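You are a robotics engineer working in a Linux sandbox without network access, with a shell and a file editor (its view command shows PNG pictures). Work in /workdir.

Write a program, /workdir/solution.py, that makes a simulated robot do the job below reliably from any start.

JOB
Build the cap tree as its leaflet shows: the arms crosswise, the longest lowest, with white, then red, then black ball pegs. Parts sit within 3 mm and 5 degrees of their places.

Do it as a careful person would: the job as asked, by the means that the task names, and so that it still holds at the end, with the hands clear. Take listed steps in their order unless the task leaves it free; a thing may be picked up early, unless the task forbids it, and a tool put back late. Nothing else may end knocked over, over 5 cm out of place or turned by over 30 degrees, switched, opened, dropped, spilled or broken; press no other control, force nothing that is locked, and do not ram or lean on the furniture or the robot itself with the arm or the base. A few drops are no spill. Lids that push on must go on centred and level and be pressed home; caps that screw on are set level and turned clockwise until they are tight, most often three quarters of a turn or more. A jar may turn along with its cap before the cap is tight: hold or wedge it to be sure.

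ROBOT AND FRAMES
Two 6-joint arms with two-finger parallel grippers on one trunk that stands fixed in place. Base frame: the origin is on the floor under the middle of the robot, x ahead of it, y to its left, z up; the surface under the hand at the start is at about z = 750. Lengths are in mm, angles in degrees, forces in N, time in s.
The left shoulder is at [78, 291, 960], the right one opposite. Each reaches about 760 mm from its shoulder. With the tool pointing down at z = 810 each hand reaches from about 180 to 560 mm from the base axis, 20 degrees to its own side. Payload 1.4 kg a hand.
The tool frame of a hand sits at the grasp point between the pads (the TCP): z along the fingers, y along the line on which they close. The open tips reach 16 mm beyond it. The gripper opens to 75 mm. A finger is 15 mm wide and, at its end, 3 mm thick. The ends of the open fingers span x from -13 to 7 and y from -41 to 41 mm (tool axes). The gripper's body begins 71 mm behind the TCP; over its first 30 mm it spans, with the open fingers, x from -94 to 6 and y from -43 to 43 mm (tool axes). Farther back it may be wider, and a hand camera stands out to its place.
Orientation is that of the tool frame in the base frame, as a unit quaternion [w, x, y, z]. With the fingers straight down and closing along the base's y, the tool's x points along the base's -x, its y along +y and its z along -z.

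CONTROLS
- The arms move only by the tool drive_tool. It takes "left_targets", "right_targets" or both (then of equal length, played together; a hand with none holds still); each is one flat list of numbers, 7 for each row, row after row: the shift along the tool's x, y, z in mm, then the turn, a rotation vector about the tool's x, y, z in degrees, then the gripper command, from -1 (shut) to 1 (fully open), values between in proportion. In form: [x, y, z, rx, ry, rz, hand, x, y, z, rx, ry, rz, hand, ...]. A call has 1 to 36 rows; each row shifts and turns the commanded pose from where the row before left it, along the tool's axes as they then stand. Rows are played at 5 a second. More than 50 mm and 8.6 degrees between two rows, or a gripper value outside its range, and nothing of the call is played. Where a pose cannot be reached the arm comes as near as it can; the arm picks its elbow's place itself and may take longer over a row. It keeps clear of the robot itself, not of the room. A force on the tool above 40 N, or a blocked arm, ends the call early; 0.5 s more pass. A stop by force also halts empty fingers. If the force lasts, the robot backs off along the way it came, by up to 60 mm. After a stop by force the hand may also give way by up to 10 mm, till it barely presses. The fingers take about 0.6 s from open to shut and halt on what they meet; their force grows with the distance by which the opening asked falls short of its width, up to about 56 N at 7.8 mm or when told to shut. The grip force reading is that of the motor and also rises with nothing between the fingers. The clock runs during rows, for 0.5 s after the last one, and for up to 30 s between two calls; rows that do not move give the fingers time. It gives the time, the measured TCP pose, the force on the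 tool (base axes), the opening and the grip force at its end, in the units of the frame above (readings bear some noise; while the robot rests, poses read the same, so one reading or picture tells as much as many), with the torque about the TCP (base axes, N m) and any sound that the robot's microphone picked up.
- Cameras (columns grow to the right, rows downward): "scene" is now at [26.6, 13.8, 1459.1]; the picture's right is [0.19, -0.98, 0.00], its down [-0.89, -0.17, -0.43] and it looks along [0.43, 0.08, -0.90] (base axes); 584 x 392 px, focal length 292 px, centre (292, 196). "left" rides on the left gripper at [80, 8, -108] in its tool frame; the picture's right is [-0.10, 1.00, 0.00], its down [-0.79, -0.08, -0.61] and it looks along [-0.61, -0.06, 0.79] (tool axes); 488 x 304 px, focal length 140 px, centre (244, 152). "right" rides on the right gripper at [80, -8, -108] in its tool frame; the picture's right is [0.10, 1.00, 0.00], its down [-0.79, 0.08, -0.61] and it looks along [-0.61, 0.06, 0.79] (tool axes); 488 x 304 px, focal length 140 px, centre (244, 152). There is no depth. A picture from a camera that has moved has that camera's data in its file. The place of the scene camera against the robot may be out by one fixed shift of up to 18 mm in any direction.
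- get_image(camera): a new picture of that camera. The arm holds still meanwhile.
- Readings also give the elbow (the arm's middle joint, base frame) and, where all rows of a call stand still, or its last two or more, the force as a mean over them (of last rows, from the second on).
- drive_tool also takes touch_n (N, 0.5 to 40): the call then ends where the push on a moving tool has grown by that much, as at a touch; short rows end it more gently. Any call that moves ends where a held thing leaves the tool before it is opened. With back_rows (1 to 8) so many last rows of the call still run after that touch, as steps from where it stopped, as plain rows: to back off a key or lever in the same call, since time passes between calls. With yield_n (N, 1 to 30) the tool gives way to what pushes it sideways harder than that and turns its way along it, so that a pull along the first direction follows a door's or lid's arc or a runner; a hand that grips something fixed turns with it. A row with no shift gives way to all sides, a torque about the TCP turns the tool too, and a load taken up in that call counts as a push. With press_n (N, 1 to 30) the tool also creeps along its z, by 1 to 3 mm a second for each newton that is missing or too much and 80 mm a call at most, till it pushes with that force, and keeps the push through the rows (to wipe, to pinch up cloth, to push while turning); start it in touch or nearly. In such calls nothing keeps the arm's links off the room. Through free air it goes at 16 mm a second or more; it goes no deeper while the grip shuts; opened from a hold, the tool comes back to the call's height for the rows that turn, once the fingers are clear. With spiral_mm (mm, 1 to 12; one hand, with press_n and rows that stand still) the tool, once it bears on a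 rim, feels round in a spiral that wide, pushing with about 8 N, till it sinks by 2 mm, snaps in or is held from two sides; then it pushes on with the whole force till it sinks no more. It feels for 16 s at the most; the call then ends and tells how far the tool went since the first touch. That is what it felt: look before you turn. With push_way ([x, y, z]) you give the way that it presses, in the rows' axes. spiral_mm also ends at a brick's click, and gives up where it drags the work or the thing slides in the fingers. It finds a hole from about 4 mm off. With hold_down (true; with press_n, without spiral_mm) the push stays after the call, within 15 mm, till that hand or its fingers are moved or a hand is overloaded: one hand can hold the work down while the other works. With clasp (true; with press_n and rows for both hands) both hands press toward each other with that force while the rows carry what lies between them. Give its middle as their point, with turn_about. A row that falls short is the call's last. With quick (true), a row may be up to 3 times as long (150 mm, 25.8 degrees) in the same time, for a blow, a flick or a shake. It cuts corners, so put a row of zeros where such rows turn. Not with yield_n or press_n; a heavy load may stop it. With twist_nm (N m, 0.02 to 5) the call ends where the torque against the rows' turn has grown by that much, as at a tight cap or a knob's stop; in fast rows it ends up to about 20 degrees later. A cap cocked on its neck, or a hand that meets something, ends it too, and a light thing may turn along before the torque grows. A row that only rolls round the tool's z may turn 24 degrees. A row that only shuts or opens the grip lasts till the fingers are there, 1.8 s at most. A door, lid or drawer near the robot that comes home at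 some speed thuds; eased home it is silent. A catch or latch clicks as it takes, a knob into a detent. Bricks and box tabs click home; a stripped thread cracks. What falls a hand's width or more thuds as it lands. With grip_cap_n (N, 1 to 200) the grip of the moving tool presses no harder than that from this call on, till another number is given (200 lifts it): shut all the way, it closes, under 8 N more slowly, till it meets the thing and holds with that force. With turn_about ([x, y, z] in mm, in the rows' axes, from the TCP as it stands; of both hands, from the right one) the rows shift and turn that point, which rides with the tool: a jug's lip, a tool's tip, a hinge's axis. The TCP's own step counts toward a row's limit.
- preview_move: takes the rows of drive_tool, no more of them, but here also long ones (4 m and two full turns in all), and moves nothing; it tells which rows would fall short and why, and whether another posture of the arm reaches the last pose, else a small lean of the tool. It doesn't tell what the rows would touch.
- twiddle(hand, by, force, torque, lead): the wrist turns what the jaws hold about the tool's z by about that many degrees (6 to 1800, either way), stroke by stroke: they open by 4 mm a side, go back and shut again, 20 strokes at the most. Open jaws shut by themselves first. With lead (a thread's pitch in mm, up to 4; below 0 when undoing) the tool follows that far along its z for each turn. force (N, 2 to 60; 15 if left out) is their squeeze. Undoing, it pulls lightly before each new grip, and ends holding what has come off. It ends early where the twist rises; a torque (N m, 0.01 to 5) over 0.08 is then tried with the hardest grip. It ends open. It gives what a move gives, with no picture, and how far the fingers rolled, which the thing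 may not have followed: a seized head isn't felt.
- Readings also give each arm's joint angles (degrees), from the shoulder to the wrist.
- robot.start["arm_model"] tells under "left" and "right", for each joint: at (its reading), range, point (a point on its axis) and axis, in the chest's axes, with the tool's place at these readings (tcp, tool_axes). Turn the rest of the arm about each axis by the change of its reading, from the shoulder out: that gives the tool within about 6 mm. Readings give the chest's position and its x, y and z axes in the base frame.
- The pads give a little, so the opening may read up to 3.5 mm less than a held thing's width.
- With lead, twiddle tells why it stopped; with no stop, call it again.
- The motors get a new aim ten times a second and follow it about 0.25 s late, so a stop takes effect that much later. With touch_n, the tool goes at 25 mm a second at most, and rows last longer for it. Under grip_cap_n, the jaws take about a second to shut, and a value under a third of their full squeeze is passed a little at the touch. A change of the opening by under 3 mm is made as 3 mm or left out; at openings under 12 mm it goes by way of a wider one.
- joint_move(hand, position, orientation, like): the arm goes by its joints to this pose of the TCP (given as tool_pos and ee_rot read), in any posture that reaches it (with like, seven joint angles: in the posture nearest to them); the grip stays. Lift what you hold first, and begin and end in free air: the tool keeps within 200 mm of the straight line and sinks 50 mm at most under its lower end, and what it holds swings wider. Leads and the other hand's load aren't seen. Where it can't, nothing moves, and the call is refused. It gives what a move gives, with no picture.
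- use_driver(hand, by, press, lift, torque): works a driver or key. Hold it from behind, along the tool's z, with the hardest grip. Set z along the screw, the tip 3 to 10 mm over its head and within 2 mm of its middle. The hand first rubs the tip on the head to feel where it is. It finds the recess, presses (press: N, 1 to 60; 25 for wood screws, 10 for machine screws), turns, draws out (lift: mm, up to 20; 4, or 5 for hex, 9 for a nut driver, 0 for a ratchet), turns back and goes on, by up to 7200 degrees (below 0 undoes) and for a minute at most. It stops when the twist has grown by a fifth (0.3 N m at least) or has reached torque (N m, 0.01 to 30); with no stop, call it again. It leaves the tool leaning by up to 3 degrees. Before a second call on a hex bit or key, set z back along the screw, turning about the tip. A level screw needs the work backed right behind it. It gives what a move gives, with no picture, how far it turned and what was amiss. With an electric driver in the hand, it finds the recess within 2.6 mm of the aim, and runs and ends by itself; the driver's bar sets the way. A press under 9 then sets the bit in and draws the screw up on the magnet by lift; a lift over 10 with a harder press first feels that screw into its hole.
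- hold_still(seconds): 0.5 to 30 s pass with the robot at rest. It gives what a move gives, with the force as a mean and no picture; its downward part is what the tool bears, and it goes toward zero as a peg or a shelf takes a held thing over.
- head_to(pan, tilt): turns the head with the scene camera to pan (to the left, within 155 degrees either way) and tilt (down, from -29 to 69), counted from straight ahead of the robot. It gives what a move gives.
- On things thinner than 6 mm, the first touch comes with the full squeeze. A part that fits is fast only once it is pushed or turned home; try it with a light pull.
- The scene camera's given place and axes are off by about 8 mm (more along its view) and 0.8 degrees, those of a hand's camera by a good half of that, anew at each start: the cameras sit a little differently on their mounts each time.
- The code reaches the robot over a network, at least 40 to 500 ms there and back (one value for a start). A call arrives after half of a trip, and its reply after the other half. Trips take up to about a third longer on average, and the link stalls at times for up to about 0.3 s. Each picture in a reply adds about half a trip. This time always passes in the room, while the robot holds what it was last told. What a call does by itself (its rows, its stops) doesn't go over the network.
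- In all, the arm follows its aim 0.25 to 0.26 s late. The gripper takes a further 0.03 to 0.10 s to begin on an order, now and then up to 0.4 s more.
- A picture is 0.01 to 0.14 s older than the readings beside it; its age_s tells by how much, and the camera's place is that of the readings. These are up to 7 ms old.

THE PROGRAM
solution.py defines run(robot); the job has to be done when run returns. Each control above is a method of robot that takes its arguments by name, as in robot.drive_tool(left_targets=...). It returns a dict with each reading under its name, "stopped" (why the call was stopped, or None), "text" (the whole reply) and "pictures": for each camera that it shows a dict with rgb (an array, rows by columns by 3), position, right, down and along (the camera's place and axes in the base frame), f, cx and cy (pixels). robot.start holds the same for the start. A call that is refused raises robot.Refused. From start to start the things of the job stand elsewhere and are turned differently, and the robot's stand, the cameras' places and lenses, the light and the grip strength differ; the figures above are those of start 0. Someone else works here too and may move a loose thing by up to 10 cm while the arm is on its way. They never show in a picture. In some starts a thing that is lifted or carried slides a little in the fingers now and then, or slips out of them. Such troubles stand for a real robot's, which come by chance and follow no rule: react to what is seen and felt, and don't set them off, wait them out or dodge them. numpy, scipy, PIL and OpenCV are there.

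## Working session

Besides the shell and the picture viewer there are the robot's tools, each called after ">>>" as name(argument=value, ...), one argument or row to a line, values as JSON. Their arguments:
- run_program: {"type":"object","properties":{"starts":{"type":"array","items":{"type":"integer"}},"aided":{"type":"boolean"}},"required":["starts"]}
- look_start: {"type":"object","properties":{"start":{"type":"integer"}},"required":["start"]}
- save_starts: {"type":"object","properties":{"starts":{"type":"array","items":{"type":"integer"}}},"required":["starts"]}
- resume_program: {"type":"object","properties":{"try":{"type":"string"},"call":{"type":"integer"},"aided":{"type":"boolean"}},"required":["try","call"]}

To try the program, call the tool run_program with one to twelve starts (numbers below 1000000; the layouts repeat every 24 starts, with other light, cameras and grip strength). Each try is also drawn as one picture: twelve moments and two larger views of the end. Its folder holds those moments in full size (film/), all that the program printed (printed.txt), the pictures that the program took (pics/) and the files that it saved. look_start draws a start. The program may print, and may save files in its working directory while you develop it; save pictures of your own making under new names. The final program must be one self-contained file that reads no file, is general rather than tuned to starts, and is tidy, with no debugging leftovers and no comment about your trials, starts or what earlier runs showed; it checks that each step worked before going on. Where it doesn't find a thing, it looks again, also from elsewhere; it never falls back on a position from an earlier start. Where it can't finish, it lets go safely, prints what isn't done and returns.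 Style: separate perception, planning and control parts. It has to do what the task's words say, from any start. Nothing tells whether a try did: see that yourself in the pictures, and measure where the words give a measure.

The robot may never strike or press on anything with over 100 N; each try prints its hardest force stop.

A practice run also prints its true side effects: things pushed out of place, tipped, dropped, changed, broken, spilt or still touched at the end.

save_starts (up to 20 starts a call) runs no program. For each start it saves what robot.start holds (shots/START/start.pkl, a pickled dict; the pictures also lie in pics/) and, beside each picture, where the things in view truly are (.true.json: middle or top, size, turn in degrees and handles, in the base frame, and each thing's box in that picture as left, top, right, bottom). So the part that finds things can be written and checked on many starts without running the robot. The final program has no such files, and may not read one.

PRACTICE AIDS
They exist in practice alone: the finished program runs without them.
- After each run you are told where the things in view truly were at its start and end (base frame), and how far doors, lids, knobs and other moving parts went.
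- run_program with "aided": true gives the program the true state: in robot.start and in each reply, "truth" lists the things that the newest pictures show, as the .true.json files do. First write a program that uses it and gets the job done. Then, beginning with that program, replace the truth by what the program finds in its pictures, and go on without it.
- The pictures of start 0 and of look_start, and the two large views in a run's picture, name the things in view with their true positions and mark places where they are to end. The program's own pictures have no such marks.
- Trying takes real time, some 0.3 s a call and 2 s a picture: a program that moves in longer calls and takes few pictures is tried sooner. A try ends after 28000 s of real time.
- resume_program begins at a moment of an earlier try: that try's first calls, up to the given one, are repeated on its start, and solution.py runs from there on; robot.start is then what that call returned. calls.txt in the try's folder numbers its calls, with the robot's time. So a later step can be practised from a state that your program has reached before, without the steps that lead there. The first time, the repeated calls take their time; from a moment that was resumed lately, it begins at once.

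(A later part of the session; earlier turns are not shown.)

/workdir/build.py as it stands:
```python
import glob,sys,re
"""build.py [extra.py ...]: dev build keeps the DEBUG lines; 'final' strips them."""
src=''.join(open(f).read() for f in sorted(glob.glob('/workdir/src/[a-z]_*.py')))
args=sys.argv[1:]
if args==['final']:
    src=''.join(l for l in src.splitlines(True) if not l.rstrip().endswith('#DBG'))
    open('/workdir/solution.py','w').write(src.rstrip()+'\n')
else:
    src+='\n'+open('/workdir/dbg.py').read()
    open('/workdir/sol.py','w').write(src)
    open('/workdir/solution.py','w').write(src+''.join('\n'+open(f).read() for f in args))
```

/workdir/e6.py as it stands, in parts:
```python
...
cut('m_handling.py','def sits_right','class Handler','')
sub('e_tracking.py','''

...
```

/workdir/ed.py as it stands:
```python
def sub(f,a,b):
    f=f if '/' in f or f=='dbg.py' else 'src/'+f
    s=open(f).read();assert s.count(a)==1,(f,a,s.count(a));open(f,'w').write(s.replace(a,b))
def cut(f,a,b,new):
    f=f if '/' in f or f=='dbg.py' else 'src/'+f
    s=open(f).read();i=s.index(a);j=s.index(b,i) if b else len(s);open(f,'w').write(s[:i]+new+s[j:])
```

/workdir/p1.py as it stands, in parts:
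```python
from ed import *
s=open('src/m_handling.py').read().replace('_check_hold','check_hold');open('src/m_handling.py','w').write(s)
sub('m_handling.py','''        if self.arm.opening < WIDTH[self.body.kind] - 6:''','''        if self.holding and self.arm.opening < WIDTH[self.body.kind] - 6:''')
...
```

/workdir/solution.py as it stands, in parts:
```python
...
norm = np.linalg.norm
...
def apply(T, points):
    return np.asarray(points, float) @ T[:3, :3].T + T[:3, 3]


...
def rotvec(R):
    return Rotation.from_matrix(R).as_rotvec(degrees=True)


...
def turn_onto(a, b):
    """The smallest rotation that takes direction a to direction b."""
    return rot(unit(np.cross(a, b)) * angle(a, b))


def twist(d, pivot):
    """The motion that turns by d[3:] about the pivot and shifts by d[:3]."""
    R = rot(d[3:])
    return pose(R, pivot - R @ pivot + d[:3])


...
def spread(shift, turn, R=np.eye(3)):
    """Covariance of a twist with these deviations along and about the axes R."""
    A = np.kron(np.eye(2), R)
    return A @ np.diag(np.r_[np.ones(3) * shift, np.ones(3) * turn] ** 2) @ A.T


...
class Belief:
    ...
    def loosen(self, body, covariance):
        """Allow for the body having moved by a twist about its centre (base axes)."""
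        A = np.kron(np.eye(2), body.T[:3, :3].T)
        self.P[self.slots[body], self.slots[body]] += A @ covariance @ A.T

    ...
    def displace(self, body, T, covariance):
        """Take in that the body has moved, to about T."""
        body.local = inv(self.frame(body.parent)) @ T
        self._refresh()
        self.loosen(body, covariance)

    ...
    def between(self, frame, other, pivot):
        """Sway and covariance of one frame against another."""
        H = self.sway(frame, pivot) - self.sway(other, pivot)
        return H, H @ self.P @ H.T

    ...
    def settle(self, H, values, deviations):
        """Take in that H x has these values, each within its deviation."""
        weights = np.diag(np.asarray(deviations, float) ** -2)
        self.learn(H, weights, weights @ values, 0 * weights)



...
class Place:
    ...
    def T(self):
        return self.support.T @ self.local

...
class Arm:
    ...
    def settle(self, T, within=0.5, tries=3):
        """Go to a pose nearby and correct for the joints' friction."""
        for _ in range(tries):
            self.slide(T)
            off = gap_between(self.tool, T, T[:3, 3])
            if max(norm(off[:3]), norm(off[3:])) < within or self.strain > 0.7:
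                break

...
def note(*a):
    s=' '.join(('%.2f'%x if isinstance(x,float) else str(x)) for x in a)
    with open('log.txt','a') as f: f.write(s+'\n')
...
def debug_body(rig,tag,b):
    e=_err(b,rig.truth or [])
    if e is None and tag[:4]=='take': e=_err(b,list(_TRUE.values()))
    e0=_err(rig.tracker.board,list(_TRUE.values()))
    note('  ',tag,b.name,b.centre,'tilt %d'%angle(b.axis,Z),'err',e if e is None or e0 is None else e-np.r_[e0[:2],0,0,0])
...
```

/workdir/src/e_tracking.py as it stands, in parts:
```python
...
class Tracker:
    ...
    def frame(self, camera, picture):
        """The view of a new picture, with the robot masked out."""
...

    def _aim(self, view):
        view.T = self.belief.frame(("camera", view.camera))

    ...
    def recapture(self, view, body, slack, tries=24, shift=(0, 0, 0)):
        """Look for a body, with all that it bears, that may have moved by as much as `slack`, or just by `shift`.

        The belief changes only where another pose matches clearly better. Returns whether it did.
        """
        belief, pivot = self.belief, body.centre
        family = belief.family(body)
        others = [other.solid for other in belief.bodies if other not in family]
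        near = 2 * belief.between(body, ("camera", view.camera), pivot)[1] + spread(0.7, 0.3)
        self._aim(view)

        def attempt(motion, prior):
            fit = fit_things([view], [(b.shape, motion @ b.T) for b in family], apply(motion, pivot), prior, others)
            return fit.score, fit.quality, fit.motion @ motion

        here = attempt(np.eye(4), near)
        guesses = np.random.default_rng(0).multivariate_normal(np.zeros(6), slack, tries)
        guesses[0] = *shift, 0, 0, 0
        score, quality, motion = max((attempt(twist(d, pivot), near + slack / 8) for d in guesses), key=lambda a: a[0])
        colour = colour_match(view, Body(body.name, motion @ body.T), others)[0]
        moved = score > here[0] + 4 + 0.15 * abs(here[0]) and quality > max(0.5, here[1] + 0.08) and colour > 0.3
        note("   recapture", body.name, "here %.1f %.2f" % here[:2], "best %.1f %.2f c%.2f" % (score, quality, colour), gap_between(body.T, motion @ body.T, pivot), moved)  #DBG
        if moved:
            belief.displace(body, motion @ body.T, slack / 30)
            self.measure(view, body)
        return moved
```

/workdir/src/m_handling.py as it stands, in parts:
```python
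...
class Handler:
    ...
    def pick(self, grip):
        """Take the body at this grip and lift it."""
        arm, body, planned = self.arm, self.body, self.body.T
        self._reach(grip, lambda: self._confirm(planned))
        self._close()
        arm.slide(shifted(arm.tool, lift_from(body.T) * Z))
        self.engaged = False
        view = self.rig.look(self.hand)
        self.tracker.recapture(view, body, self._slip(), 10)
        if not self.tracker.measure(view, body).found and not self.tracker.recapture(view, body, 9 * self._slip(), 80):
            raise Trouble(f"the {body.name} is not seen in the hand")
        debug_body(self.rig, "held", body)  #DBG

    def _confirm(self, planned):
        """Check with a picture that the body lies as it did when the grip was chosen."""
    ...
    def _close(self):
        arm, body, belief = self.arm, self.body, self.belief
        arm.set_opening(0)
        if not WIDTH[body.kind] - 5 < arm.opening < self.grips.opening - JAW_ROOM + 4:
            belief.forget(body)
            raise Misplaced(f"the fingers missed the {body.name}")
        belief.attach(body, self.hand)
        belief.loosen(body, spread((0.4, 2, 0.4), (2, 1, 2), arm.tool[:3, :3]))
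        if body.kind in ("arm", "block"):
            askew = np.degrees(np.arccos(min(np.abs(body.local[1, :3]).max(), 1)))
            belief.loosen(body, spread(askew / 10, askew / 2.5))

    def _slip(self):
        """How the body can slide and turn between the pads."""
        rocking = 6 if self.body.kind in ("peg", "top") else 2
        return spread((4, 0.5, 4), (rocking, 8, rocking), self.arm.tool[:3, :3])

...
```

```bash
cd /workdir && sed -n 40,181p src/d_belief.py; grep -n "def turn_onto" -A8 src/a_geometry.py; grep -n "def spread" -A8 src/*.py
```

```text
        self.slots[key], self.error[key] = slice(n, n + 6), np.zeros(6)
        self.P = np.pad(self.P, (0, 6))
        self.P[n:, n:] = covariance

    def add(self, body, covariance, seen_by=None):
        """Take in a body; the covariance is about its centre, in base axes, as against `seen_by`."""
        self._open(body, np.zeros((6, 6)))
        self.bodies.append(body)
        if seen_by:
            self._restate(body, self.sway(seen_by, body.centre))
        self.loosen(body, covariance)

    def forget(self, body):
        self.bodies.remove(body)
        gone = self.slots.pop(body)
        self.P = np.delete(np.delete(self.P, gone, 0), gone, 1)
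        self.slots = {key: slice(6 * k, 6 * k + 6) for k, key in enumerate(self.slots)}

    def loosen(self, body, covariance):
        """Allow for the body having moved by a twist about its centre (base axes)."""
        A = np.kron(np.eye(2), body.T[:3, :3].T)
        self.P[self.slots[body], self.slots[body]] += A @ covariance @ A.T

    def _restate(self, body, sway):
        F = np.eye(len(self.P))
        F[self.slots[body]] = np.kron(np.eye(2), body.T[:3, :3].T) @ sway
        self.P = F @ self.P @ F.T

    def attach(self, body, parent):
        """Let the body ride with another parent from now on."""
        self._restate(body, self.sway(body, body.centre) - self.sway(parent, body.centre))
        body.parent, body.local = parent, inv(self.frame(parent)) @ body.T

    def displace(self, body, T, covariance):
        """Take in that the body has moved, to about T."""
        body.local = inv(self.frame(body.parent)) @ T
        self._refresh()
        self.loosen(body, covariance)

    def family(self, body):
        """The body and all that it bears."""
        return [body] + [member for rider in self.riders(body) for member in self.family(rider)]

    def of_kind(self, name):
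        return [body for body in self.bodies if name in (body.name, body.kind)]

    def riders(self, parent):
        return [body for body in self.bodies if body.parent == parent]

    # ---- the arms

    def read(self, reply):
        for hand in SIDE:
            self.opening[hand] = reply[f"{hand}_finger_gap"]
            self.moved(hand, tool_reading(reply, hand))

    def moved(self, hand, reading):
        q, drift = inverse(hand, reading), self.slots[hand, "drift"]
        keep = np.exp(-norm(q - self.joints.get(hand, q)) / 30)
        self.P[drift] *= keep
        self.P[:, drift] *= keep
        self.P[drift, drift] += (1 - keep ** 2) * ARM_ERRORS["drift"]
        self.error[hand, "drift"] *= keep
        self.joints[hand] = q
        self._refresh()

    def _ends(self, hand):
        return (twist(self.error[hand, "base"], SHOULDER[hand]),
                twist(self.error[hand, "flange"] + self.error[hand, "drift"], ORIGIN))

    def arm(self, hand, q):
        """Like `forward`, but where the arm truly is at these joint readings."""
        base, flange = self._ends(hand)
        T, places, axes = forward(hand, q + self.error[hand, "joints"])
        return base @ T @ flange, apply(base, places), axes @ base[:3, :3].T

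    def joints_for(self, hand, T):
        """The joint readings at which the tool truly is at T."""
        base, flange = self._ends(hand)
        return inverse(hand, inv(base) @ T @ inv(flange)) - self.error[hand, "joints"]

    # ---- frames

    def frame(self, frame):
        if frame is None:
            return np.eye(4)
        if isinstance(frame, Body):
            return self.frame(frame.parent) @ frame.local
        if frame in SIDE:
            return self.arm(frame, self.joints[frame])[0]
        name = frame[1]
        return self.frame(name if name in SIDE else None) @ self.mount[name] @ twist(self.error[name, "mount"], ORIGIN)

    def sway(self, frame, pivot):
        """The frame's twist about the pivot for each error term."""
        H = np.zeros((6, len(self.P)))
        if isinstance(frame, Body):
            H = self.sway(frame.parent, pivot)
            H[:, self.slots[frame]] = to_base(frame.T, frame.shape.centre, pivot)
        elif frame in SIDE:
            T, places, axes = self.arm(frame, self.joints[frame])
            H[:, self.slots[frame, "base"]] = carry_over(pivot - SHOULDER[frame])
            H[:, self.slots[frame, "joints"]] = np.c_[np.radians(np.cross(axes, pivot - places)), axes].T
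            H[:, self.slots[frame, "flange"]] = H[:, self.slots[frame, "drift"]] = to_base(T, ORIGIN, pivot)
        elif frame is not None:
            name = frame[1]
            H = self.sway(name if name in SIDE else None, pivot)
            H[:, self.slots[name, "mount"]] = to_base(self.frame(frame), ORIGIN, pivot)
        return H

    def between(self, frame, other, pivot):
        """Sway and covariance of one frame against another."""
        H = self.sway(frame, pivot) - self.sway(other, pivot)
        return H, H @ self.P @ H.T

    def _refresh(self):
        for body in self.bodies:
            body.T = self.frame(body)

    # ---- learning

    def learn(self, H, information, pull, floor):
        """Take in a measured twist H x, given in information form, with a floor under its noise."""
        soften = np.linalg.inv(np.eye(len(H)) + information @ floor)
        information, pull = soften @ information, soften @ pull
        gain = self.P @ H.T @ np.linalg.inv(np.eye(len(H)) + information @ H @ self.P @ H.T)
        change = gain @ pull
        self.P = self.P - gain @ information @ H @ self.P
        self.P = (self.P + self.P.T) / 2
        for key, slot in self.slots.items():
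            if isinstance(key, Body):
                key.local = key.local @ twist(change[slot], key.shape.centre)
            else:
                self.error[key] += change[slot]
        self._refresh()

    def settle(self, H, values, deviations):
        """Take in that H x has these values, each within its deviation."""
        weights = np.diag(np.asarray(deviations, float) ** -2)
        self.learn(H, weights, weights @ values, 0 * weights)


82:def turn_onto(a, b):
83-    """The smallest rotation that takes direction a to direction b."""
84-    return rot(unit(np.cross(a, b)) * angle(a, b))
85-
86-
87-def twist(d, pivot):
88-    """The motion that turns by d[3:] about the pivot and shifts by d[:3]."""
89-    R = rot(d[3:])
90-    return pose(R, pivot - R @ pivot + d[:3])
src/a_geometry.py:106:def spread(shift, turn, R=np.eye(3)):
src/a_geometry.py-107-    """Covariance of a twist with these deviations along and about the axes R."""
src/a_geometry.py-108-    A = np.kron(np.eye(2), R)
src/a_geometry.py-109-    return A @ np.diag(np.r_[np.ones(3) * shift, np.ones(3) * turn] ** 2) @ A.T
src/a_geometry.py-110-
src/a_geometry.py-111-
src/a_geometry.py-112-def box(length, width, z0, z1, x=0.0, y=0.0):
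src/a_geometry.py-113-    return "box", np.array([x, y, (z0 + z1) / 2]), np.array([length, width, z1 - z0]) / 2
src/a_geometry.py-114-
```

```bash
cd /workdir && export OMP_NUM_THREADS=1 && python3 - <<'E'
from ed import *
sub('e_tracking.py','''    def _aim(self, view):''','''    def rest_in_jaws(self, body):
        """Take in that the faces of a squared part lie flat on the pads; one that was gripped askew may have turned."""
        belief, tool = self.belief, self.belief.frame(body.parent)[:3, :3]
        faces = np.vstack([body.T[:3, :3].T, -body.T[:3, :3].T])
        askew = rotvec(turn_onto(faces[(faces @ tool[:, 1]).argmax()], tool[:, 1]))
        belief.loosen(body, spread(norm(askew) / 10, norm(askew) / 2.5))
        note("   askew", body.name, askew @ tool)  #DBG
        if norm(askew) < 7:
            H = belief.between(body, body.parent, body.centre)[0][3:]
            belief.settle(tool.T[::2] @ H, tool.T[::2] @ askew, (1.0, 1.0))

    def _aim(self, view):''')
sub('m_handling.py','''            askew = np.degrees(np.arccos(min(np.abs(body.local[1, :3]).max(), 1)))
            belief.loosen(body, spread(askew / 10, askew / 2.5))
''','''            self.tracker.rest_in_jaws(body)
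''')
sub('m_handling.py','''("peg", "top") else 2''','''("peg", "top") else 1''')
sub('e_tracking.py','''        if moved:
            belief.displace(body, motion @ body.T, slack / 30)
''','''        if moved:
            finer = [attempt(twist(d / 3, apply(motion, pivot)) @ motion, near) for d in guesses[1:13]]
            motion = max([(score, quality, motion)] + finer, key=lambda a: a[0])[2]
            belief.displace(body, motion @ body.T, slack / 30)
''')
sub('m_handling.py','''        debug_body(self.rig, "held", body)  #DBG
''','''        debug_body(self.rig, "held", body)  #DBG
        note("   local", body.name, np.degrees(np.arcsin(body.local[1, :3])))  #DBG
''')
E
python3 build.py && python3 lint.py solution.py | head
```

```text
attr? room.min 1609
attr? room.argmax 2461
attr? (share * place).sum 663
```

>>> run_program(
  starts=[25,33,60,50,54,62,53,58,65,70],
  aided=true,
)

```text
start 25: the program ran to its end; ended at 1005 s after 673 calls; force stops 0; side effects: none; picture: runs/023_start25/film.png
truly, at the start (base frame, mm): tree foot middle [476.0, 143.0, 819.0], turned -94.0 degrees; long arm middle [515.0, 380.0, 765.0], turned 0.0 degrees; ball peg middle [334.0, 2.0, 780.0], turned -143.0 degrees; ball peg middle [477.0, -159.0, 780.0], turned 39.0 degrees; trunk block middle [686.0, 115.0, 810.0], turned -32.0 degrees; medium arm middle [515.0, 445.0, 765.0], turned 0.0 degrees; ball peg middle [391.0, -145.0, 780.0], turned -76.0 degrees; ball peg middle [534.0, 5.0, 790.0], turned 23.0 degrees; trunk block middle [640.0, -30.0, 810.0], turned -90.0 degrees; short arm middle [550.0, 291.0, 765.0], turned 179.0 degrees; ball peg middle [591.0, -147.0, 780.0], turned 75.0 degrees; ball peg middle [462.0, 5.0, 790.0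], turned -90.0 degrees; tree top middle [661.0, -92.0, 796.0], turned 158.0 degrees; cap tree board middle [515.0, 170.0, 761.0], turned -90.0 degrees; lint roller middle [615.0, -508.0, 776.0], turned 82.0 degrees; lint roller roll middle [622.0, -457.0, 776.0], turned to 0.0 degrees (shut 0.0, open 360.0)
truly, at the end (base frame, mm): tree foot middle [476.0, 143.0, 819.0], turned -94.0 degrees; long arm middle [476.0, 143.0, 855.0], turned -3.0 degrees; ball peg middle [620.0, 135.0, 879.0], turned -124.0 degrees; ball peg middle [332.0, 152.0, 879.0], turned -104.0 degrees; trunk block middle [476.0, 143.0, 914.0], turned 87.0 degrees; medium arm middle [476.0, 143.0, 941.0], turned -93.0 degrees; ball peg middle [483.0, 257.0, 965.0], turned -75.0 degrees; ball peg middle [470.0, 29.0, 965.0], turned -47.0 degrees; trunk block middle [476.0, 143.0, 1000.0], turned -4.0 degrees; short arm middle [476.0, 143.0, 1027.0], turned 177.0 degrees; ball peg middle [392.0, 148.0, 1051.0], turned 60.0 degrees; ball peg middle [559.0, 138.0, 1051.0], turned -162.0 degrees; tree top middle [476.0, 143.0, 1072.0], turned 177.0 degrees; lint roller roll middle [622.0, -457.0, 776.0], turned to 0.0 degrees (shut 0.0, open 360.0); lint roller middle [615.0, -508.0, 776.0], turned 82.0 degrees
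truly, parts that move: lint roller roll turns from 0 (shut) to 360 (open) degrees: 0 at the start, 0 to 0 on the way, 0 at the end
Misplaced: the white peg is not where it was.
Trouble: no free way for the left arm.
Trouble: no free way for the left arm.
Trouble: no free way for the left arm.
Trouble: no free way for the left arm.
Trouble: no free way for the left arm.
Shifted: the black peg lies otherwise than thought.
Trouble: the left hand does not reach that far.
The cap tree is built.
pics 170 t 1576

start 33: the program ran to its end; ended at 694 s after 439 calls; force stops 0; side effects: none; picture: runs/023_start33/film.png
truly, at the start (base frame, mm): tree foot middle [325.0, 141.0, 819.0], turned 171.0 degrees; long arm middle [370.0, 380.0, 765.0], turned -1.0 degrees; ball peg middle [236.0, 8.0, 790.0], turned -91.0 degrees; ball peg middle [202.0, -128.0, 788.0], turned 45.0 degrees; trunk block middle [475.0, 27.0, 810.0], turned 109.0 degrees; medium arm middle [371.0, 445.0, 765.0], turned -1.0 degrees; ball peg middle [307.0, -127.0, 788.0], turned -171.0 degrees; ball peg middle [385.0, -137.0, 788.0], turned 167.0 degrees; trunk block middle [450.0, -47.0, 810.0], turned 72.0 degrees; short arm middle [368.0, 315.0, 765.0], turned -1.0 degrees; ball peg middle [378.0, -70.0, 790.0], turned -91.0 degrees; ball peg middle [308.0, 6.0, 790.0], turned -91.0 degrees; tree top middle [463.0, -116.0, 796.0], turned 80.0 degrees; cap tree board middle [365.0, 170.0, 761.0], turned -91.0 degrees; cap brush middle [459.0, -278.0, 766.0], turned -62.0 degrees; cap tree leaflet middle [676.0, 71.0, 883.0], turned -90.0 degrees
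truly, at the end (base frame, mm): tree foot middle [325.0, 141.0, 819.0], turned 171.0 degrees; long arm middle [325.0, 141.0, 855.0], turned -10.0 degrees; ball peg middle [183.0, 167.0, 879.0], turned -121.0 degrees; ball peg middle [466.0, 115.0, 879.0], turned 128.0 degrees; trunk block middle [325.0, 141.0, 1000.0], turned 80.0 degrees; medium arm middle [325.0, 141.0, 941.0], turned -99.0 degrees; ball peg middle [342.0, 254.0, 965.0], turned -169.0 degrees; ball peg middle [308.0, 29.0, 965.0], turned 140.0 degrees; trunk block middle [325.0, 141.0, 914.0], turned -9.0 degrees; short arm middle [325.0, 141.0, 1027.0], turned -10.0 degrees; ball peg middle [407.0, 126.0, 1051.0], turned -134.0 degrees; ball peg middle [242.0, 156.0, 1051.0], turned -162.0 degrees; tree top middle [325.0, 141.0, 1072.0], turned 80.0 degrees; lint roller roll middle [472.0, -457.0, 776.0], turned to 0.0 degrees (shut 0.0, open 360.0); lint roller middle [465.0, -508.0, 776.0], turned 82.0 degrees; cap brush middle [459.0, -278.0, 766.0], turned -62.0 degrees
truly, parts that move: lint roller roll turns from 0 (shut) to 360 (open) degrees: 0 at the start, 0 to 0 on the way, 0 at the end
The cap tree is built.
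pics 114 t 1187

start 60: the program ran to its end; ended at 803 s after 588 calls; force stops 0; side effects: none; picture: runs/023_start60/film.png
truly, at the start (base frame, mm): tree foot middle [474.0, 23.0, 819.0], turned -80.0 degrees; long arm middle [515.0, 265.0, 765.0], turned -2.0 degrees; ball peg middle [380.0, -106.0, 790.0], turned -92.0 degrees; ball peg middle [416.0, -236.0, 788.0], turned 0.0 degrees; trunk block middle [655.0, -11.0, 810.0], turned -143.0 degrees; medium arm middle [479.0, 355.0, 765.0], turned 17.0 degrees; ball peg middle [524.0, -110.0, 790.0], turned -92.0 degrees; ball peg middle [346.0, -222.0, 788.0], turned -130.0 degrees; trunk block middle [656.0, -133.0, 810.0], turned 150.0 degrees; short arm middle [513.0, 200.0, 765.0], turned -2.0 degrees; ball peg middle [558.0, -241.0, 788.0], turned -65.0 degrees; ball peg middle [481.0, -260.0, 770.0], turned 148.0 degrees; tree top middle [627.0, -223.0, 796.0], turned -92.0 degrees; cap tree board middle [509.0, 55.0, 761.0], turned -92.0 degrees; cap brush middle [609.0, -378.0, 766.0], turned -62.0 degrees
truly, at the end (base frame, mm): tree foot middle [474.0, 23.0, 819.0], turned -80.0 degrees; long arm middle [474.0, 23.0, 855.0], turned -81.0 degrees; ball peg middle [451.0, 165.0, 879.0], turned -172.0 degrees; ball peg middle [498.0, -119.0, 879.0], turned 44.0 degrees; trunk block middle [474.0, 23.0, 914.0], turned -80.0 degrees; medium arm middle [474.0, 23.0, 941.0], turned 10.0 degrees; ball peg middle [587.0, 42.0, 965.0], turned -15.0 degrees; ball peg middle [362.0, 4.0, 965.0], turned -60.0 degrees; trunk block middle [474.0, 23.0, 1000.0], turned -170.0 degrees; short arm middle [474.0, 23.0, 1027.0], turned -79.0 degrees; ball peg middle [491.0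, -59.0, 1051.0], turned -26.0 degrees; ball peg middle [458.0, 105.0, 1051.0], turned 68.0 degrees; tree top middle [474.0, 23.0, 1072.0], turned -79.0 degrees; cap brush middle [609.0, -378.0, 766.0], turned -62.0 degrees
truly, parts that move: lint roller roll turns from 0 (shut) to 360 (open) degrees: 0 at the start, 0 to 0 on the way, 0 at the end
Trouble: no free way for the left arm.
The cap tree is built.
pics 144 t 1323

start 50: the program ran to its end; ended at 802 s after 465 calls; force stops 0; side effects: none; picture: runs/023_start50/film.png
truly, at the start (base frame, mm): tree foot middle [487.0, 66.0, 819.0], turned -91.0 degrees; long arm middle [471.0, 276.0, 765.0], turned -1.0 degrees; ball peg middle [286.0, -246.0, 780.0], turned -98.0 degrees; ball peg middle [585.0, -137.0, 788.0], turned 58.0 degrees; trunk block middle [632.0, 96.0, 810.0], turned 142.0 degrees; medium arm middle [472.0, 341.0, 765.0], turned -1.0 degrees; ball peg middle [484.0, -99.0, 790.0], turned -91.0 degrees; ball peg middle [339.0, -172.0, 790.0], turned -91.0 degrees; trunk block middle [421.0, -319.0, 767.0], turned -174.0 degrees; short arm middle [470.0, 211.0, 765.0], turned -1.0 degrees; ball peg middle [524.0, -192.0, 788.0], turned 178.0 degrees; ball peg middle [368.0, -257.0, 780.0], turned 74.0 degrees; tree top middle [597.0, -231.0, 796.0], turned 133.0 degrees; cap tree board middle [467.0, 66.0, 761.0], turned -91.0 degrees; cap brush middle [559.0, -378.0, 766.0], turned -62.0 degrees
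truly, at the end (base frame, mm): tree foot middle [487.0, 66.0, 819.0], turned -91.0 degrees; long arm middle [487.0, 66.0, 855.0], turned -2.0 degrees; ball peg middle [631.0, 61.0, 879.0], turned -24.0 degrees; ball peg middle [343.0, 71.0, 879.0], turned 41.0 degrees; trunk block middle [487.0, 66.0, 1000.0], turned 179.0 degrees; medium arm middle [487.0, 65.0, 941.0], turned -91.0 degrees; ball peg middle [487.0, -48.0, 965.0], turned -168.0 degrees; ball peg middle [489.0, 179.0, 965.0], turned -71.0 degrees; trunk block middle [487.0, 66.0, 914.0], turned -1.0 degrees; short arm middle [487.0, 66.0, 1027.0], turned -1.0 degrees; ball peg middle [403.0, 67.0, 1051.0], turned -120.0 degrees; ball peg middle [571.0, 65.0, 1051.0], turned 97.0 degrees; tree top middle [487.0, 66.0, 1072.0], turned 179.0 degrees; cap brush middle [559.0, -378.0, 766.0], turned -62.0 degrees; box lid middle [613.0, 558.0, 850.0], turned -88.0 degrees; lint roller roll middle [572.0, -557.0, 776.0], turned to 0.0 degrees (shut 0.0, open 360.0)
truly, parts that move: lint roller roll turns from 0 (shut) to 360 (open) degrees: 0 at the start, 0 to 0 on the way, 0 at the end
The cap tree is built.
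pics 119 t 1278

start 54: the program ran to its end; ended at 680 s after 472 calls; force stops 0; side effects: none; picture: runs/023_start54/film.png
truly, at the start (base frame, mm): tree foot middle [485.0, 20.0, 819.0], turned -90.0 degrees; long arm middle [465.0, 230.0, 765.0], turned 0.0 degrees; ball peg middle [610.0, -185.0, 788.0], turned 15.0 degrees; ball peg middle [412.0, -220.0, 790.0], turned -90.0 degrees; trunk block middle [614.0, 32.0, 810.0], turned -173.0 degrees; medium arm middle [465.0, 295.0, 765.0], turned 0.0 degrees; ball peg middle [512.0, -297.0, 780.0], turned 52.0 degrees; ball peg middle [548.0, -202.0, 788.0], turned -174.0 degrees; trunk block middle [530.0, -141.0, 810.0], turned -100.0 degrees; short arm middle [465.0, 165.0, 765.0], turned 0.0 degrees; ball peg middle [399.0, -272.0, 788.0], turned -94.0 degrees; ball peg middle [295.0, -308.0, 780.0], turned -3.0 degrees; tree top middle [569.0, -330.0, 772.0], turned -22.0 degrees; cap tree board middle [465.0, 20.0, 761.0], turned -90.0 degrees; cap brush middle [557.0, -429.0, 766.0], turned -60.0 degrees
truly, at the end (base frame, mm): tree foot middle [485.0, 20.0, 819.0], turned -90.0 degrees; long arm middle [485.0, 20.0, 855.0], turned 1.0 degrees; ball peg middle [341.0, 18.0, 879.0], turned -157.0 degrees; trunk block middle [485.0, 20.0, 1000.0], turned -90.0 degrees; medium arm middle [485.0, 20.0, 941.0], turned -90.0 degrees; ball peg middle [484.0, -94.0, 965.0], turned 83.0 degrees; ball peg middle [486.0, 134.0, 965.0], turned -142.0 degrees; trunk block middle [485.0, 20.0, 914.0], turned 180.0 degrees; short arm middle [484.0, 20.0, 1027.0], turned 0.0 degrees; ball peg middle [401.0, 21.0, 1051.0], turned 14.0 degrees; ball peg middle [568.0, 19.0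, 1051.0], turned 28.0 degrees; tree top middle [485.0, 20.0, 1072.0], turned 89.0 degrees; cap brush middle [563.0, -442.0, 766.0], turned -67.0 degrees; box lid middle [613.0, 508.0, 850.0], turned -88.0 degrees; baseball cap middle [622.0, 514.0, 799.0], its own corners [[473.0, 580.0, 765.0], [483.0, 430.0, 763.0], [693.0, 438.0, 765.0], [750.0, 607.0, 812.0]], 68% lying open; baseball cap middle [619.0, 514.0, 796.0], its own corners [[483.0, 586.0, 756.0], [489.0, 432.0, 756.0], [697.0, 453.0, 764.0], [698.0, 588.0, 766.0]], 70% lying open
truly, parts that move: lint roller roll turns from 0 (shut) to 360 (open) degrees: 0 at the start, 0 to 0 on the way, 0 at the end
The cap tree is built.
pics 120 t 1116

start 62: the program ran to its end; ended at 1339 s after 904 calls; force stops 0; side effects: none; picture: runs/023_start62/film.png
truly, at the start (base frame, mm): tree foot middle [519.0, 78.0, 819.0], turned 91.0 degrees; long arm middle [463.0, 285.0, 765.0], turned 1.0 degrees; ball peg middle [344.0, -92.0, 790.0], turned -89.0 degrees; ball peg middle [417.0, -166.0, 790.0], turned -89.0 degrees; trunk block middle [689.0, 109.0, 793.0], turned -95.0 degrees; medium arm middle [450.0, 378.0, 765.0], turned 13.0 degrees; ball peg middle [424.0, -241.0, 780.0], turned -48.0 degrees; ball peg middle [314.0, -224.0, 788.0], turned 30.0 degrees; trunk block middle [567.0, -104.0, 810.0], turned -53.0 degrees; short arm middle [464.0, 220.0, 765.0], turned 1.0 degrees; ball peg middle [513.0, -241.0, 780.0], turned 96.0 degrees; ball peg middle [416.0, -91.0, 790.0], turned -89.0 degrees; tree top middle [575.0, -276.0, 772.0], turned 62.0 degrees; cap tree board middle [466.0, 75.0, 761.0], turned -89.0 degrees; lint roller roll middle [572.0, -557.0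, 776.0], turned to 0.0 degrees (shut 0.0, open 360.0); cap brush middle [559.0, -378.0, 766.0], turned -62.0 degrees
truly, at the end (base frame, mm): tree foot middle [519.0, 78.0, 819.0], turned 91.0 degrees; long arm middle [519.0, 78.0, 855.0], turned 1.0 degrees; ball peg middle [663.0, 81.0, 879.0], turned -56.0 degrees; ball peg middle [375.0, 75.0, 880.0], turned -41.0 degrees; trunk block middle [519.0, 78.0, 1000.0], turned -92.0 degrees; medium arm middle [519.0, 78.0, 941.0], turned -91.0 degrees; ball peg middle [516.0, -36.0, 965.0], turned 74.0 degrees; ball peg middle [522.0, 192.0, 965.0], turned 42.0 degrees; trunk block middle [519.0, 78.0, 914.0], turned -1.0 degrees; short arm middle [519.0, 78.0, 1027.0], turned -4.0 degrees; ball peg middle [603.0, 71.0, 1051.0], turned -68.0 degrees; ball peg middle [436.0, 85.0, 1051.0], turned -83.0 degrees; tree top middle [519.0, 78.0, 1072.0], turned 176.0 degrees; cap brush middle [563.0, -388.0, 766.0], turned -67.0 degrees; box lid middle [613.0, 558.0, 850.0], turned -88.0 degrees; lint roller roll middle [572.0, -557.0, 776.0], turned to 0.0 degrees (shut 0.0, open 360.0)
truly, parts that move: lint roller roll turns from 0 (shut) to 360 (open) degrees: 0 at the start, 0 to 0 on the way, 0 at the end
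Shifted: the black peg sits badly in the hand.
Trouble: the left hand does not reach that far.
Trouble: the black peg does not go into its seat.
The cap tree is built.
pics 208 t 2053

start 53: the program ran to its end; ended at 975 s after 555 calls; force stops 0; side effects: none; picture: runs/023_start53/film.png
truly, at the start (base frame, mm): tree foot middle [340.0, 63.0, 819.0], turned 91.0 degrees; long arm middle [362.0, 280.0, 765.0], turned 0.0 degrees; ball peg middle [238.0, -95.0, 790.0], turned -90.0 degrees; ball peg middle [376.0, -369.0, 766.0], turned -149.0 degrees; trunk block middle [578.0, -76.0, 767.0], turned 27.0 degrees; medium arm middle [388.0, 432.0, 757.0], turned 4.0 degrees; ball peg middle [382.0, -95.0, 790.0], turned -90.0 degrees; ball peg middle [217.0, -229.0, 788.0], turned 114.0 degrees; trunk block middle [277.0, -234.0, 810.0], turned -8.0 degrees; short arm middle [362.0, 215.0, 765.0], turned 0.0 degrees; ball peg middle [459.0, -101.0, 788.0], turned 115.0 degrees; ball peg middle [310.0, -95.0, 790.0], turned -90.0 degrees; tree top middle [447.0, -197.0, 796.0], turned 62.0 degrees; cap tree board middle [363.0, 70.0, 761.0], turned -90.0 degrees; cap brush middle [459.0, -378.0, 766.0], turned -62.0 degrees
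truly, at the end (base frame, mm): tree foot middle [340.0, 63.0, 819.0], turned 91.0 degrees; long arm middle [340.0, 63.0, 855.0], turned 1.0 degrees; ball peg middle [484.0, 67.0, 879.0], turned 16.0 degrees; ball peg middle [196.0, 60.0, 879.0], turned -154.0 degrees; trunk block middle [339.0, 63.0, 1000.0], turned 92.0 degrees; medium arm middle [340.0, 63.0, 941.0], turned -88.0 degrees; ball peg middle [336.0, 177.0, 965.0], turned -146.0 degrees; ball peg middle [344.0, -50.0, 965.0], turned 33.0 degrees; trunk block middle [340.0, 63.0, 914.0], turned -88.0 degrees; short arm middle [339.0, 63.0, 1027.0], turned 2.0 degrees; ball peg middle [255.0, 61.0, 1051.0], turned 150.0 degrees; ball peg middle [423.0, 65.0, 1051.0], turned -139.0 degrees; tree top middle [339.0, 63.0, 1072.0], turned 92.0 degrees; box lid middle [513.0, 558.0, 850.0], turned -88.0 degrees; cap brush middle [460.0, -378.0, 766.0], turned -65.0 degrees; lint roller roll middle [472.0, -557.0, 776.0], turned to 0.0 degrees (shut 0.0, open 360.0)
truly, parts that move: lint roller roll turns from 0 (shut) to 360 (open) degrees: 0 at the start, 0 to 0 on the way, 0 at the end
Trouble: the medium arm is not seen in the hand.
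Misplaced: the medium arm slipped out of the fingers.
The cap tree is built.
pics 147 t 1509

start 58: the program ran to its end; ended at 967 s after 524 calls; force stops 0; side effects: none; picture: runs/023_start58/film.png
truly, at the start (base frame, mm): tree foot middle [377.0, -58.0, 819.0], turned 3.0 degrees; long arm middle [418.0, 172.0, 765.0], turned 0.0 degrees; ball peg middle [246.0, -246.0, 788.0], turned -123.0 degrees; ball peg middle [361.0, -278.0, 790.0], turned -90.0 degrees; trunk block middle [573.0, 67.0, 810.0], turned -130.0 degrees; medium arm middle [337.0, 277.0, 764.0], turned -169.0 degrees; ball peg middle [434.0, -204.0, 790.0], turned -90.0 degrees; ball peg middle [298.0, -314.0, 788.0], turned -119.0 degrees; trunk block middle [358.0, -335.0, 810.0], turned -17.0 degrees; short arm middle [418.0, 107.0, 765.0], turned 0.0 degrees; ball peg middle [233.0, -314.0, 780.0], turned -102.0 degrees; ball peg middle [588.0, -456.0, 766.0], turned -130.0 degrees; tree top middle [548.0, -276.0, 796.0], turned -172.0 degrees; cap tree board middle [416.0, -38.0, 761.0], turned -90.0 degrees; cap brush middle [509.0, -478.0, 766.0], turned -62.0 degrees
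truly, at the end (base frame, mm): tree foot middle [377.0, -58.0, 819.0], turned 3.0 degrees; long arm middle [377.0, -58.0, 855.0], turned 3.0 degrees; ball peg middle [521.0, -52.0, 879.0], turned -178.0 degrees; ball peg middle [234.0, -65.0, 879.0], turned -35.0 degrees; trunk block middle [377.0, -58.0, 914.0], turned -177.0 degrees; medium arm middle [377.0, -58.0, 941.0], turned 92.0 degrees; ball peg middle [381.0, -171.0, 965.0], turned -154.0 degrees; ball peg middle [374.0, 56.0, 965.0], turned -118.0 degrees; trunk block middle [377.0, -58.0, 1000.0], turned -88.0 degrees; short arm middle [377.0, -58.0, 1027.0], turned 2.0 degrees; ball peg middle [293.0, -61.0, 1051.0], turned -120.0 degrees; ball peg middle [461.0, -55.0, 1051.0], turned 56.0 degrees; tree top middle [377.0, -58.0, 1072.0], turned -87.0 degrees; box lid middle [563.0, 458.0, 850.0], turned -88.0 degrees; baseball cap middle [572.0, 464.0, 799.0], its own corners [[423.0, 530.0, 765.0], [433.0, 380.0, 763.0], [643.0, 388.0, 765.0], [700.0, 557.0, 812.0]], 68% lying open; baseball cap middle [569.0, 464.0, 796.0], its own corners [[433.0, 536.0, 756.0], [439.0, 382.0, 756.0], [647.0, 403.0, 764.0], [648.0, 538.0, 766.0]], 70% lying open
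truly, parts that move: lint roller roll turns from 0 (shut) to 360 (open) degrees: 0 at the start, 0 to 0 on the way, 0 at the end
Shifted: the long arm lies otherwise than thought.
Trouble: the left hand met something.
Trouble: the left hand met something.
The cap tree is built.
pics 134 t 1465

start 65: the program ran to its end; ended at 812 s after 543 calls; force stops 0; side effects: none; picture: runs/023_start65/film.png
truly, at the start (base frame, mm): tree foot middle [432.0, 2.0, 819.0], turned -96.0 degrees; long arm middle [467.0, 230.0, 765.0], turned 0.0 degrees; ball peg middle [505.0, -278.0, 788.0], turned -66.0 degrees; ball peg middle [391.0, -278.0, 788.0], turned 45.0 degrees; trunk block middle [681.0, 15.0, 796.0], turned 98.0 degrees; medium arm middle [516.0, 337.0, 764.0], turned -10.0 degrees; ball peg middle [487.0, -145.0, 790.0], turned -90.0 degrees; ball peg middle [287.0, -216.0, 780.0], turned 58.0 degrees; trunk block middle [576.0, -147.0, 810.0], turned -40.0 degrees; short arm middle [467.0, 165.0, 765.0], turned 0.0 degrees; ball peg middle [487.0, -220.0, 790.0], turned -90.0 degrees; ball peg middle [415.0, -145.0, 790.0], turned -90.0 degrees; tree top middle [569.0, -275.0, 796.0], turned 2.0 degrees; box lid middle [613.0, 508.0, 850.0], turned -88.0 degrees; baseball cap middle [622.0, 514.0, 799.0], its own corners [[473.0, 580.0, 765.0], [483.0, 430.0, 763.0], [693.0, 438.0, 765.0], [750.0, 607.0, 812.0]], 68% lying open; baseball cap middle [619.0, 514.0, 796.0], its own corners [[483.0, 586.0, 756.0], [489.0, 432.0, 756.0], [697.0, 453.0, 764.0], [698.0, 588.0, 766.0]], 70% lying open
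truly, at the end (base frame, mm): tree foot middle [432.0, 2.0, 819.0], turned -96.0 degrees; long arm middle [433.0, 2.0, 855.0], turned -6.0 degrees; ball peg middle [290.0, 16.0, 879.0], turned 59.0 degrees; trunk block middle [432.0, 2.0, 1000.0], turned 174.0 degrees; medium arm middle [433.0, 2.0, 941.0], turned -97.0 degrees; ball peg middle [419.0, -111.0, 965.0], turned -178.0 degrees; ball peg middle [446.0, 116.0, 965.0], turned 145.0 degrees; trunk block middle [432.0, 2.0, 914.0], turned -6.0 degrees; short arm middle [432.0, 3.0, 1027.0], turned -6.0 degrees; ball peg middle [349.0, 11.0, 1051.0], turned -122.0 degrees; ball peg middle [516.0, -6.0, 1051.0], turned -99.0 degrees; tree top middle [433.0, 2.0, 1072.0], turned -6.0 degrees; cap brush middle [559.0, -428.0, 766.0], turned -62.0 degrees; box lid middle [613.0, 508.0, 850.0], turned -88.0 degrees; baseball cap middle [622.0, 514.0, 799.0], its own corners [[473.0, 580.0, 765.0], [483.0, 430.0, 763.0], [693.0, 438.0, 765.0], [750.0, 607.0, 812.0]], 68% lying open; baseball cap middle [619.0, 514.0, 796.0], its own corners [[483.0, 586.0, 756.0], [489.0, 432.0, 756.0], [697.0, 453.0, 764.0], [698.0, 588.0, 766.0]], 70% lying open
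truly, parts that move: lint roller roll turns from 0 (shut) to 360 (open) degrees: 0 at the start, 0 to 0 on the way, 0 at the end
Misplaced: the white peg is not where it was.
The cap tree is built.
pics 138 t 1316

start 70: the program ran to its end; ended at 1307 s after 699 calls; force stops 0; side effects: none; picture: runs/023_start70/film.png
truly, at the start (base frame, mm): tree foot middle [435.0, 54.0, 819.0], turned 161.0 degrees; long arm middle [465.0, 280.0, 765.0], turned 0.0 degrees; ball peg middle [340.0, -95.0, 790.0], turned -90.0 degrees; ball peg middle [412.0, -170.0, 790.0], turned -90.0 degrees; trunk block middle [686.0, 102.0, 788.0], turned 23.0 degrees; medium arm middle [465.0, 345.0, 765.0], turned 0.0 degrees; ball peg middle [706.0, -177.0, 766.0], turned 74.0 degrees; ball peg middle [319.0, -220.0, 788.0], turned 55.0 degrees; trunk block middle [609.0, -106.0, 810.0], turned -163.0 degrees; short arm middle [465.0, 215.0, 765.0], turned 0.0 degrees; ball peg middle [415.0, -229.0, 788.0], turned -176.0 degrees; ball peg middle [468.0, -266.0, 766.0], turned 89.0 degrees; tree top middle [575.0, -278.0, 772.0], turned 175.0 degrees; cap tree board middle [465.0, 70.0, 761.0], turned -90.0 degrees; lint roller roll middle [572.0, -557.0, 776.0], turned to 0.0 degrees (shut 0.0, open 360.0); cap brush middle [560.0, -382.0, 766.0], turned -61.0 degrees
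truly, at the end (base frame, mm): tree foot middle [435.0, 54.0, 819.0], turned 161.0 degrees; long arm middle [435.0, 54.0, 855.0], turned 71.0 degrees; ball peg middle [482.0, 190.0, 879.0], turned -172.0 degrees; ball peg middle [389.0, -82.0, 879.0], turned -79.0 degrees; trunk block middle [436.0, 54.0, 1000.0], turned -20.0 degrees; medium arm middle [435.0, 54.0, 941.0], turned -19.0 degrees; ball peg middle [328.0, 92.0, 965.0], turned -84.0 degrees; ball peg middle [543.0, 16.0, 965.0], turned -106.0 degrees; trunk block middle [435.0, 54.0, 914.0], turned -109.0 degrees; short arm middle [436.0, 54.0, 1027.0], turned 71.0 degrees; ball peg middle [464.0, 133.0, 1051.0], turned -160.0 degrees; ball peg middle [408.0, -25.0, 1051.0], turned -94.0 degrees; tree top middle [435.0, 54.0, 1072.0], turned -20.0 degrees; cap brush middle [560.0, -382.0, 766.0], turned -61.0 degrees; box lid middle [613.0, 558.0, 850.0], turned -88.0 degrees; lint roller roll middle [572.0, -557.0, 776.0], turned to 0.0 degrees (shut 0.0, open 360.0)
truly, parts that move: lint roller roll turns from 0 (shut) to 360 (open) degrees: 0 at the start, 0 to 0 on the way, 0 at the end
Misplaced: the short arm slipped out of the fingers.
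Misplaced: the long arm slipped out of the fingers.
Shifted: the block sits badly in the hand.
Misplaced: the tree is not where it was.
The cap tree is built.
pics 178 t 1821
```

```bash
cd /workdir && python3 sm.py 023; grep -h "askew\|   local" runs/023_*/log.txt | awk '{print $1}' | sort | uniq -c; grep -h "askew" runs/023_*/log.txt | cut -c1-60 | head -40
```

```text
023_start25 bb:l4.0S sa:l6.7S la:l0.9 bb:l0.0 wp:l0.7 wp:r0.0 
   [the white peg is not where it was @45] wp:r1.7 ma:l2.8 x bb:r6.2S bb:l0.6 rp:l0.0 rp:r1.6 sa:l1.4 tt:r2.8 bp:r2.4 bp:l9.7S 
   [no free way for the left arm @127] bp:l9.3S 
   [no free way for the left arm @127] bp:l0.0S bp:l0.1S bp:l0.1S bp:l0.2S bp:l10.6 
   [the black peg lies otherwise than thought @132] bp:l10.2 x x x x x x x x x x 
   [the left hand does not reach that far @157] bp:l11.7S bp:l11.9 
   TRUE yaw 0.6/-0.1 0.7/-0.1 0.6/-0.1 tilt 0 unmatched 0 foot -0.4 | n=12 worst 2.0mm 2.3deg
023_start33 la:l0.2 x x x bb:l0.0 wp:l2.7 wp:r0.0 ma:l0.7 bb:l0.2 rp:l0.0 rp:l0.0 x sa:l4.0 tt:l0.1 bp:r3.9 bp:l0.3 
   TRUE yaw -1.4/-1.2 0.4/0.8 -1.3/-1.0 tilt 0 unmatched 0 foot -0.7 | n=12 worst 4.8mm 1.5deg
023_start50 bb:l3.7S la:l0.3 bb:r1.7 wp:l1.6 wp:r0.0 ma:l1.7 bb:l0.1 rp:l0.0 x rp:r1.4 sa:l1.8 tt:r1.5 bp:r1.7 bp:l7.1 x 
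   TRUE yaw -1.0/-0.8 0.5/0.4 0.3/0.2 tilt 0 unmatched 0 foot 0.3 | n=12 worst 4.9mm 1.9deg
023_start53 sa:l4.5S la:l0.3 bb:r0.0 wp:l0.0 wp:r1.5 x x x ma:l19.5S ma:l11.7S 
   [the medium arm is not seen in the hand @62] ma:l4.0S ma:l0.3 
   [the medium arm slipped out of the fingers @68] ma:l2.8 bb:r7.5S bb:r0.1 rp:r2.3 rp:r0.8 sa:l1.3 tt:r0.5 bp:r0.4 bp:r2.7 x 
   TRUE yaw 0.4/-0.8 1.0/-0.4 0.4/-0.6 tilt 0 unmatched 0 foot 1.5 | n=12 worst 2.2mm 1.3deg
023_start54 bb:l5.0S la:l0.4 x bb:r0.2 wp:r3.1 wp:r0.0 x ma:l2.9 bb:l0.4 rp:r2.7 rp:r0.0 sa:l2.2 x tt:r2.7 bp:r0.6 bp:l9.5 
   TRUE yaw 0.8/0.6 -0.5/-0.5 -0.7/-0.9 tilt 0 unmatched 0 foot -0.4 | n=12 worst 3.0mm 1.9deg
023_start58 la:l0.3 
   [the long arm lies otherwise than thought @10] la:l0.6 bb:l0.0 wp:r0.0 x wp:r0.1 ma:l1.0 
   [the left hand met something @46] ma:l4.1 
   [the left hand met something @48] ma:l7.0 bb:r0.0 rp:r1.7 rp:r0.0 sa:l5.3S sa:r1.2 (re short arm @91) tt:r0.1 bp:r5.9S bp:r1.9 x bp:r0.3 x x x 
   TRUE yaw -0.4/0.3 -1.2/-0.1 -1.0/-0.4 tilt 0 unmatched 0 foot 0.3 | n=12 worst 3.3mm 1.4deg
023_start60 bb:r6.2S rp:r3.0S sa:l7.9S la:l0.3 bb:l1.2 x wp:r0.0 x wp:l0.0 x x x x x ma:l0.8 bb:l0.3 rp:l2.5 
   [no free way for the left arm @92] rp:l2.7 rp:r0.0 sa:l4.4 tt:r1.2 x bp:r4.4 bp:r1.3 
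   TRUE yaw -0.6/-0.4 -0.4/-0.4 1.4/1.6 tilt 0 unmatched 0 foot -0.3 | n=12 worst 2.9mm 1.6deg
023_start62 bb:l10.1S la:l0.4 bb:r3.6S bb:l0.1 wp:l2.3 wp:r0.0 x ma:l4.3 bb:l1.7 rp:l0.5 rp:r0.5 sa:l1.9 tt:r4.0 bp:l0.5 bp:r13.1S bp:l9.1 
   [the black peg sits badly in the hand @125] bp:l13.1S bp:l9.2 x x x x x x x x x x 
   [the left hand does not reach that far @153] bp:l15.5S bp:l12.0 x x x x x x x x x x x x x x x 
   [the black peg does not go into its seat @191] bp:l19.7S bp:l16.3 x x 
   TRUE yaw 0.2/-0.0 -2.5/-1.1 -5.8/-4.2 tilt 0 unmatched 0 foot -1.2 | n=12 worst 10.0mm 4.2deg
023_start65 bb:r12.1S (re block here @13) la:l0.2 bb:r0.0 wp:r0.7 
   [the white peg is not where it was @34] wp:r0.9 wp:r0.0 ma:l8.4S ma:l1.0 x x x x x bb:r1.7 rp:l0.0 rp:r0.8 sa:l4.4 tt:r0.5 bp:r0.3 bp:r4.5 
   TRUE yaw -0.8/-0.1 0.2/0.6 tilt 0 unmatched 1 foot -0.8 | n=12 worst 3.6mm 2.0deg
023_start70 sa:l5.8S 
   [the short arm slipped out of the fingers @18] la:l1.3 (re long arm @26) 
   [the long arm slipped out of the fingers @26] la:l2.7 bb:r0.1 wp:l0.0 wp:r0.0 x ma:l0.4 bb:l22.3S 
   [the block sits badly in the hand @77] bb:l0.0S bb:l6.6S bb:l3.3 rp:r11.3S rp:r6.1 x x x x rp:r1.7 
   [the tree is not where it was @120] rp:r7.2S rp:l2.4 sa:r2.8 tt:r8.6S (re top here @149) tt:r1.2 bp:r1.9 bp:l1.8 
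   TRUE yaw 0.1/0.3 -0.5/-0.4 -0.5/-0.5 tilt 0 unmatched 0 foot -0.1 | n=12 worst 2.4mm 1.3deg
     70 askew
    150 local
   askew block [-0.  0.  0.]
   askew short arm [-0.1 -0.  -0.1]
   askew long arm [-0.2  0.   0.1]
   askew block [ 0.1 -0.  -0.2]
   askew medium arm [-0.1  0.   0. ]
   askew block [ 0.2  0.  -0.2]
   askew block [0.  0.  0.1]
   askew short arm [-0.1  0.  -0. ]
   askew long arm [-0.2  0.  -0.1]
   askew block [ 0.2 -0.   0.1]
   askew medium arm [-0.5  0.  -0.3]
   askew block [ 0.3 -0.  -0.2]
   askew short arm [-0.2  0.  -0. ]
   askew block [ 0.2 -0.  -0.2]
   askew long arm [-0.2 -0.  -0.1]
   askew block [-0.1 -0.  -0. ]
   askew medium arm [-0.2 -0.   0.1]
   askew block [ 0.1 -0.   0.1]
   askew short arm [-0.1  0.  -0. ]
   askew short arm [-0.1  0.   0.2]
   askew long arm [-0.3 -0.   0.1]
   askew block [-0.  -0.   0.3]
   askew medium arm [-1.   0.   0.2]
   askew medium arm [-0.  -0.  -0.2]
   askew medium arm [-0.3  0.   0.1]
   askew block [23.1  0.  11.9]
   askew block [-0.3 -0.  -0.1]
   askew short arm [-0.5 -0.   0. ]
   askew block [-14.7   0.    4.7]
   askew long arm [0.2 0.  0.2]
   askew block [-0.1  0.   0. ]
   askew medium arm [0.1 0.  0. ]
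   askew block [ 0.2 -0.   0.1]
   askew short arm [-0.1  0.  -0.2]
   askew long arm [-0.   0.   0.1]
   askew block [-0.2 -0.  -0.1]
   askew medium arm [ 0.3 -0.  -0.1]
   askew block [-0.  -0.   0.1]
   askew short arm [ 0.1 -0.   0.1]
   askew short arm [-0.2  0.   0.1]
```

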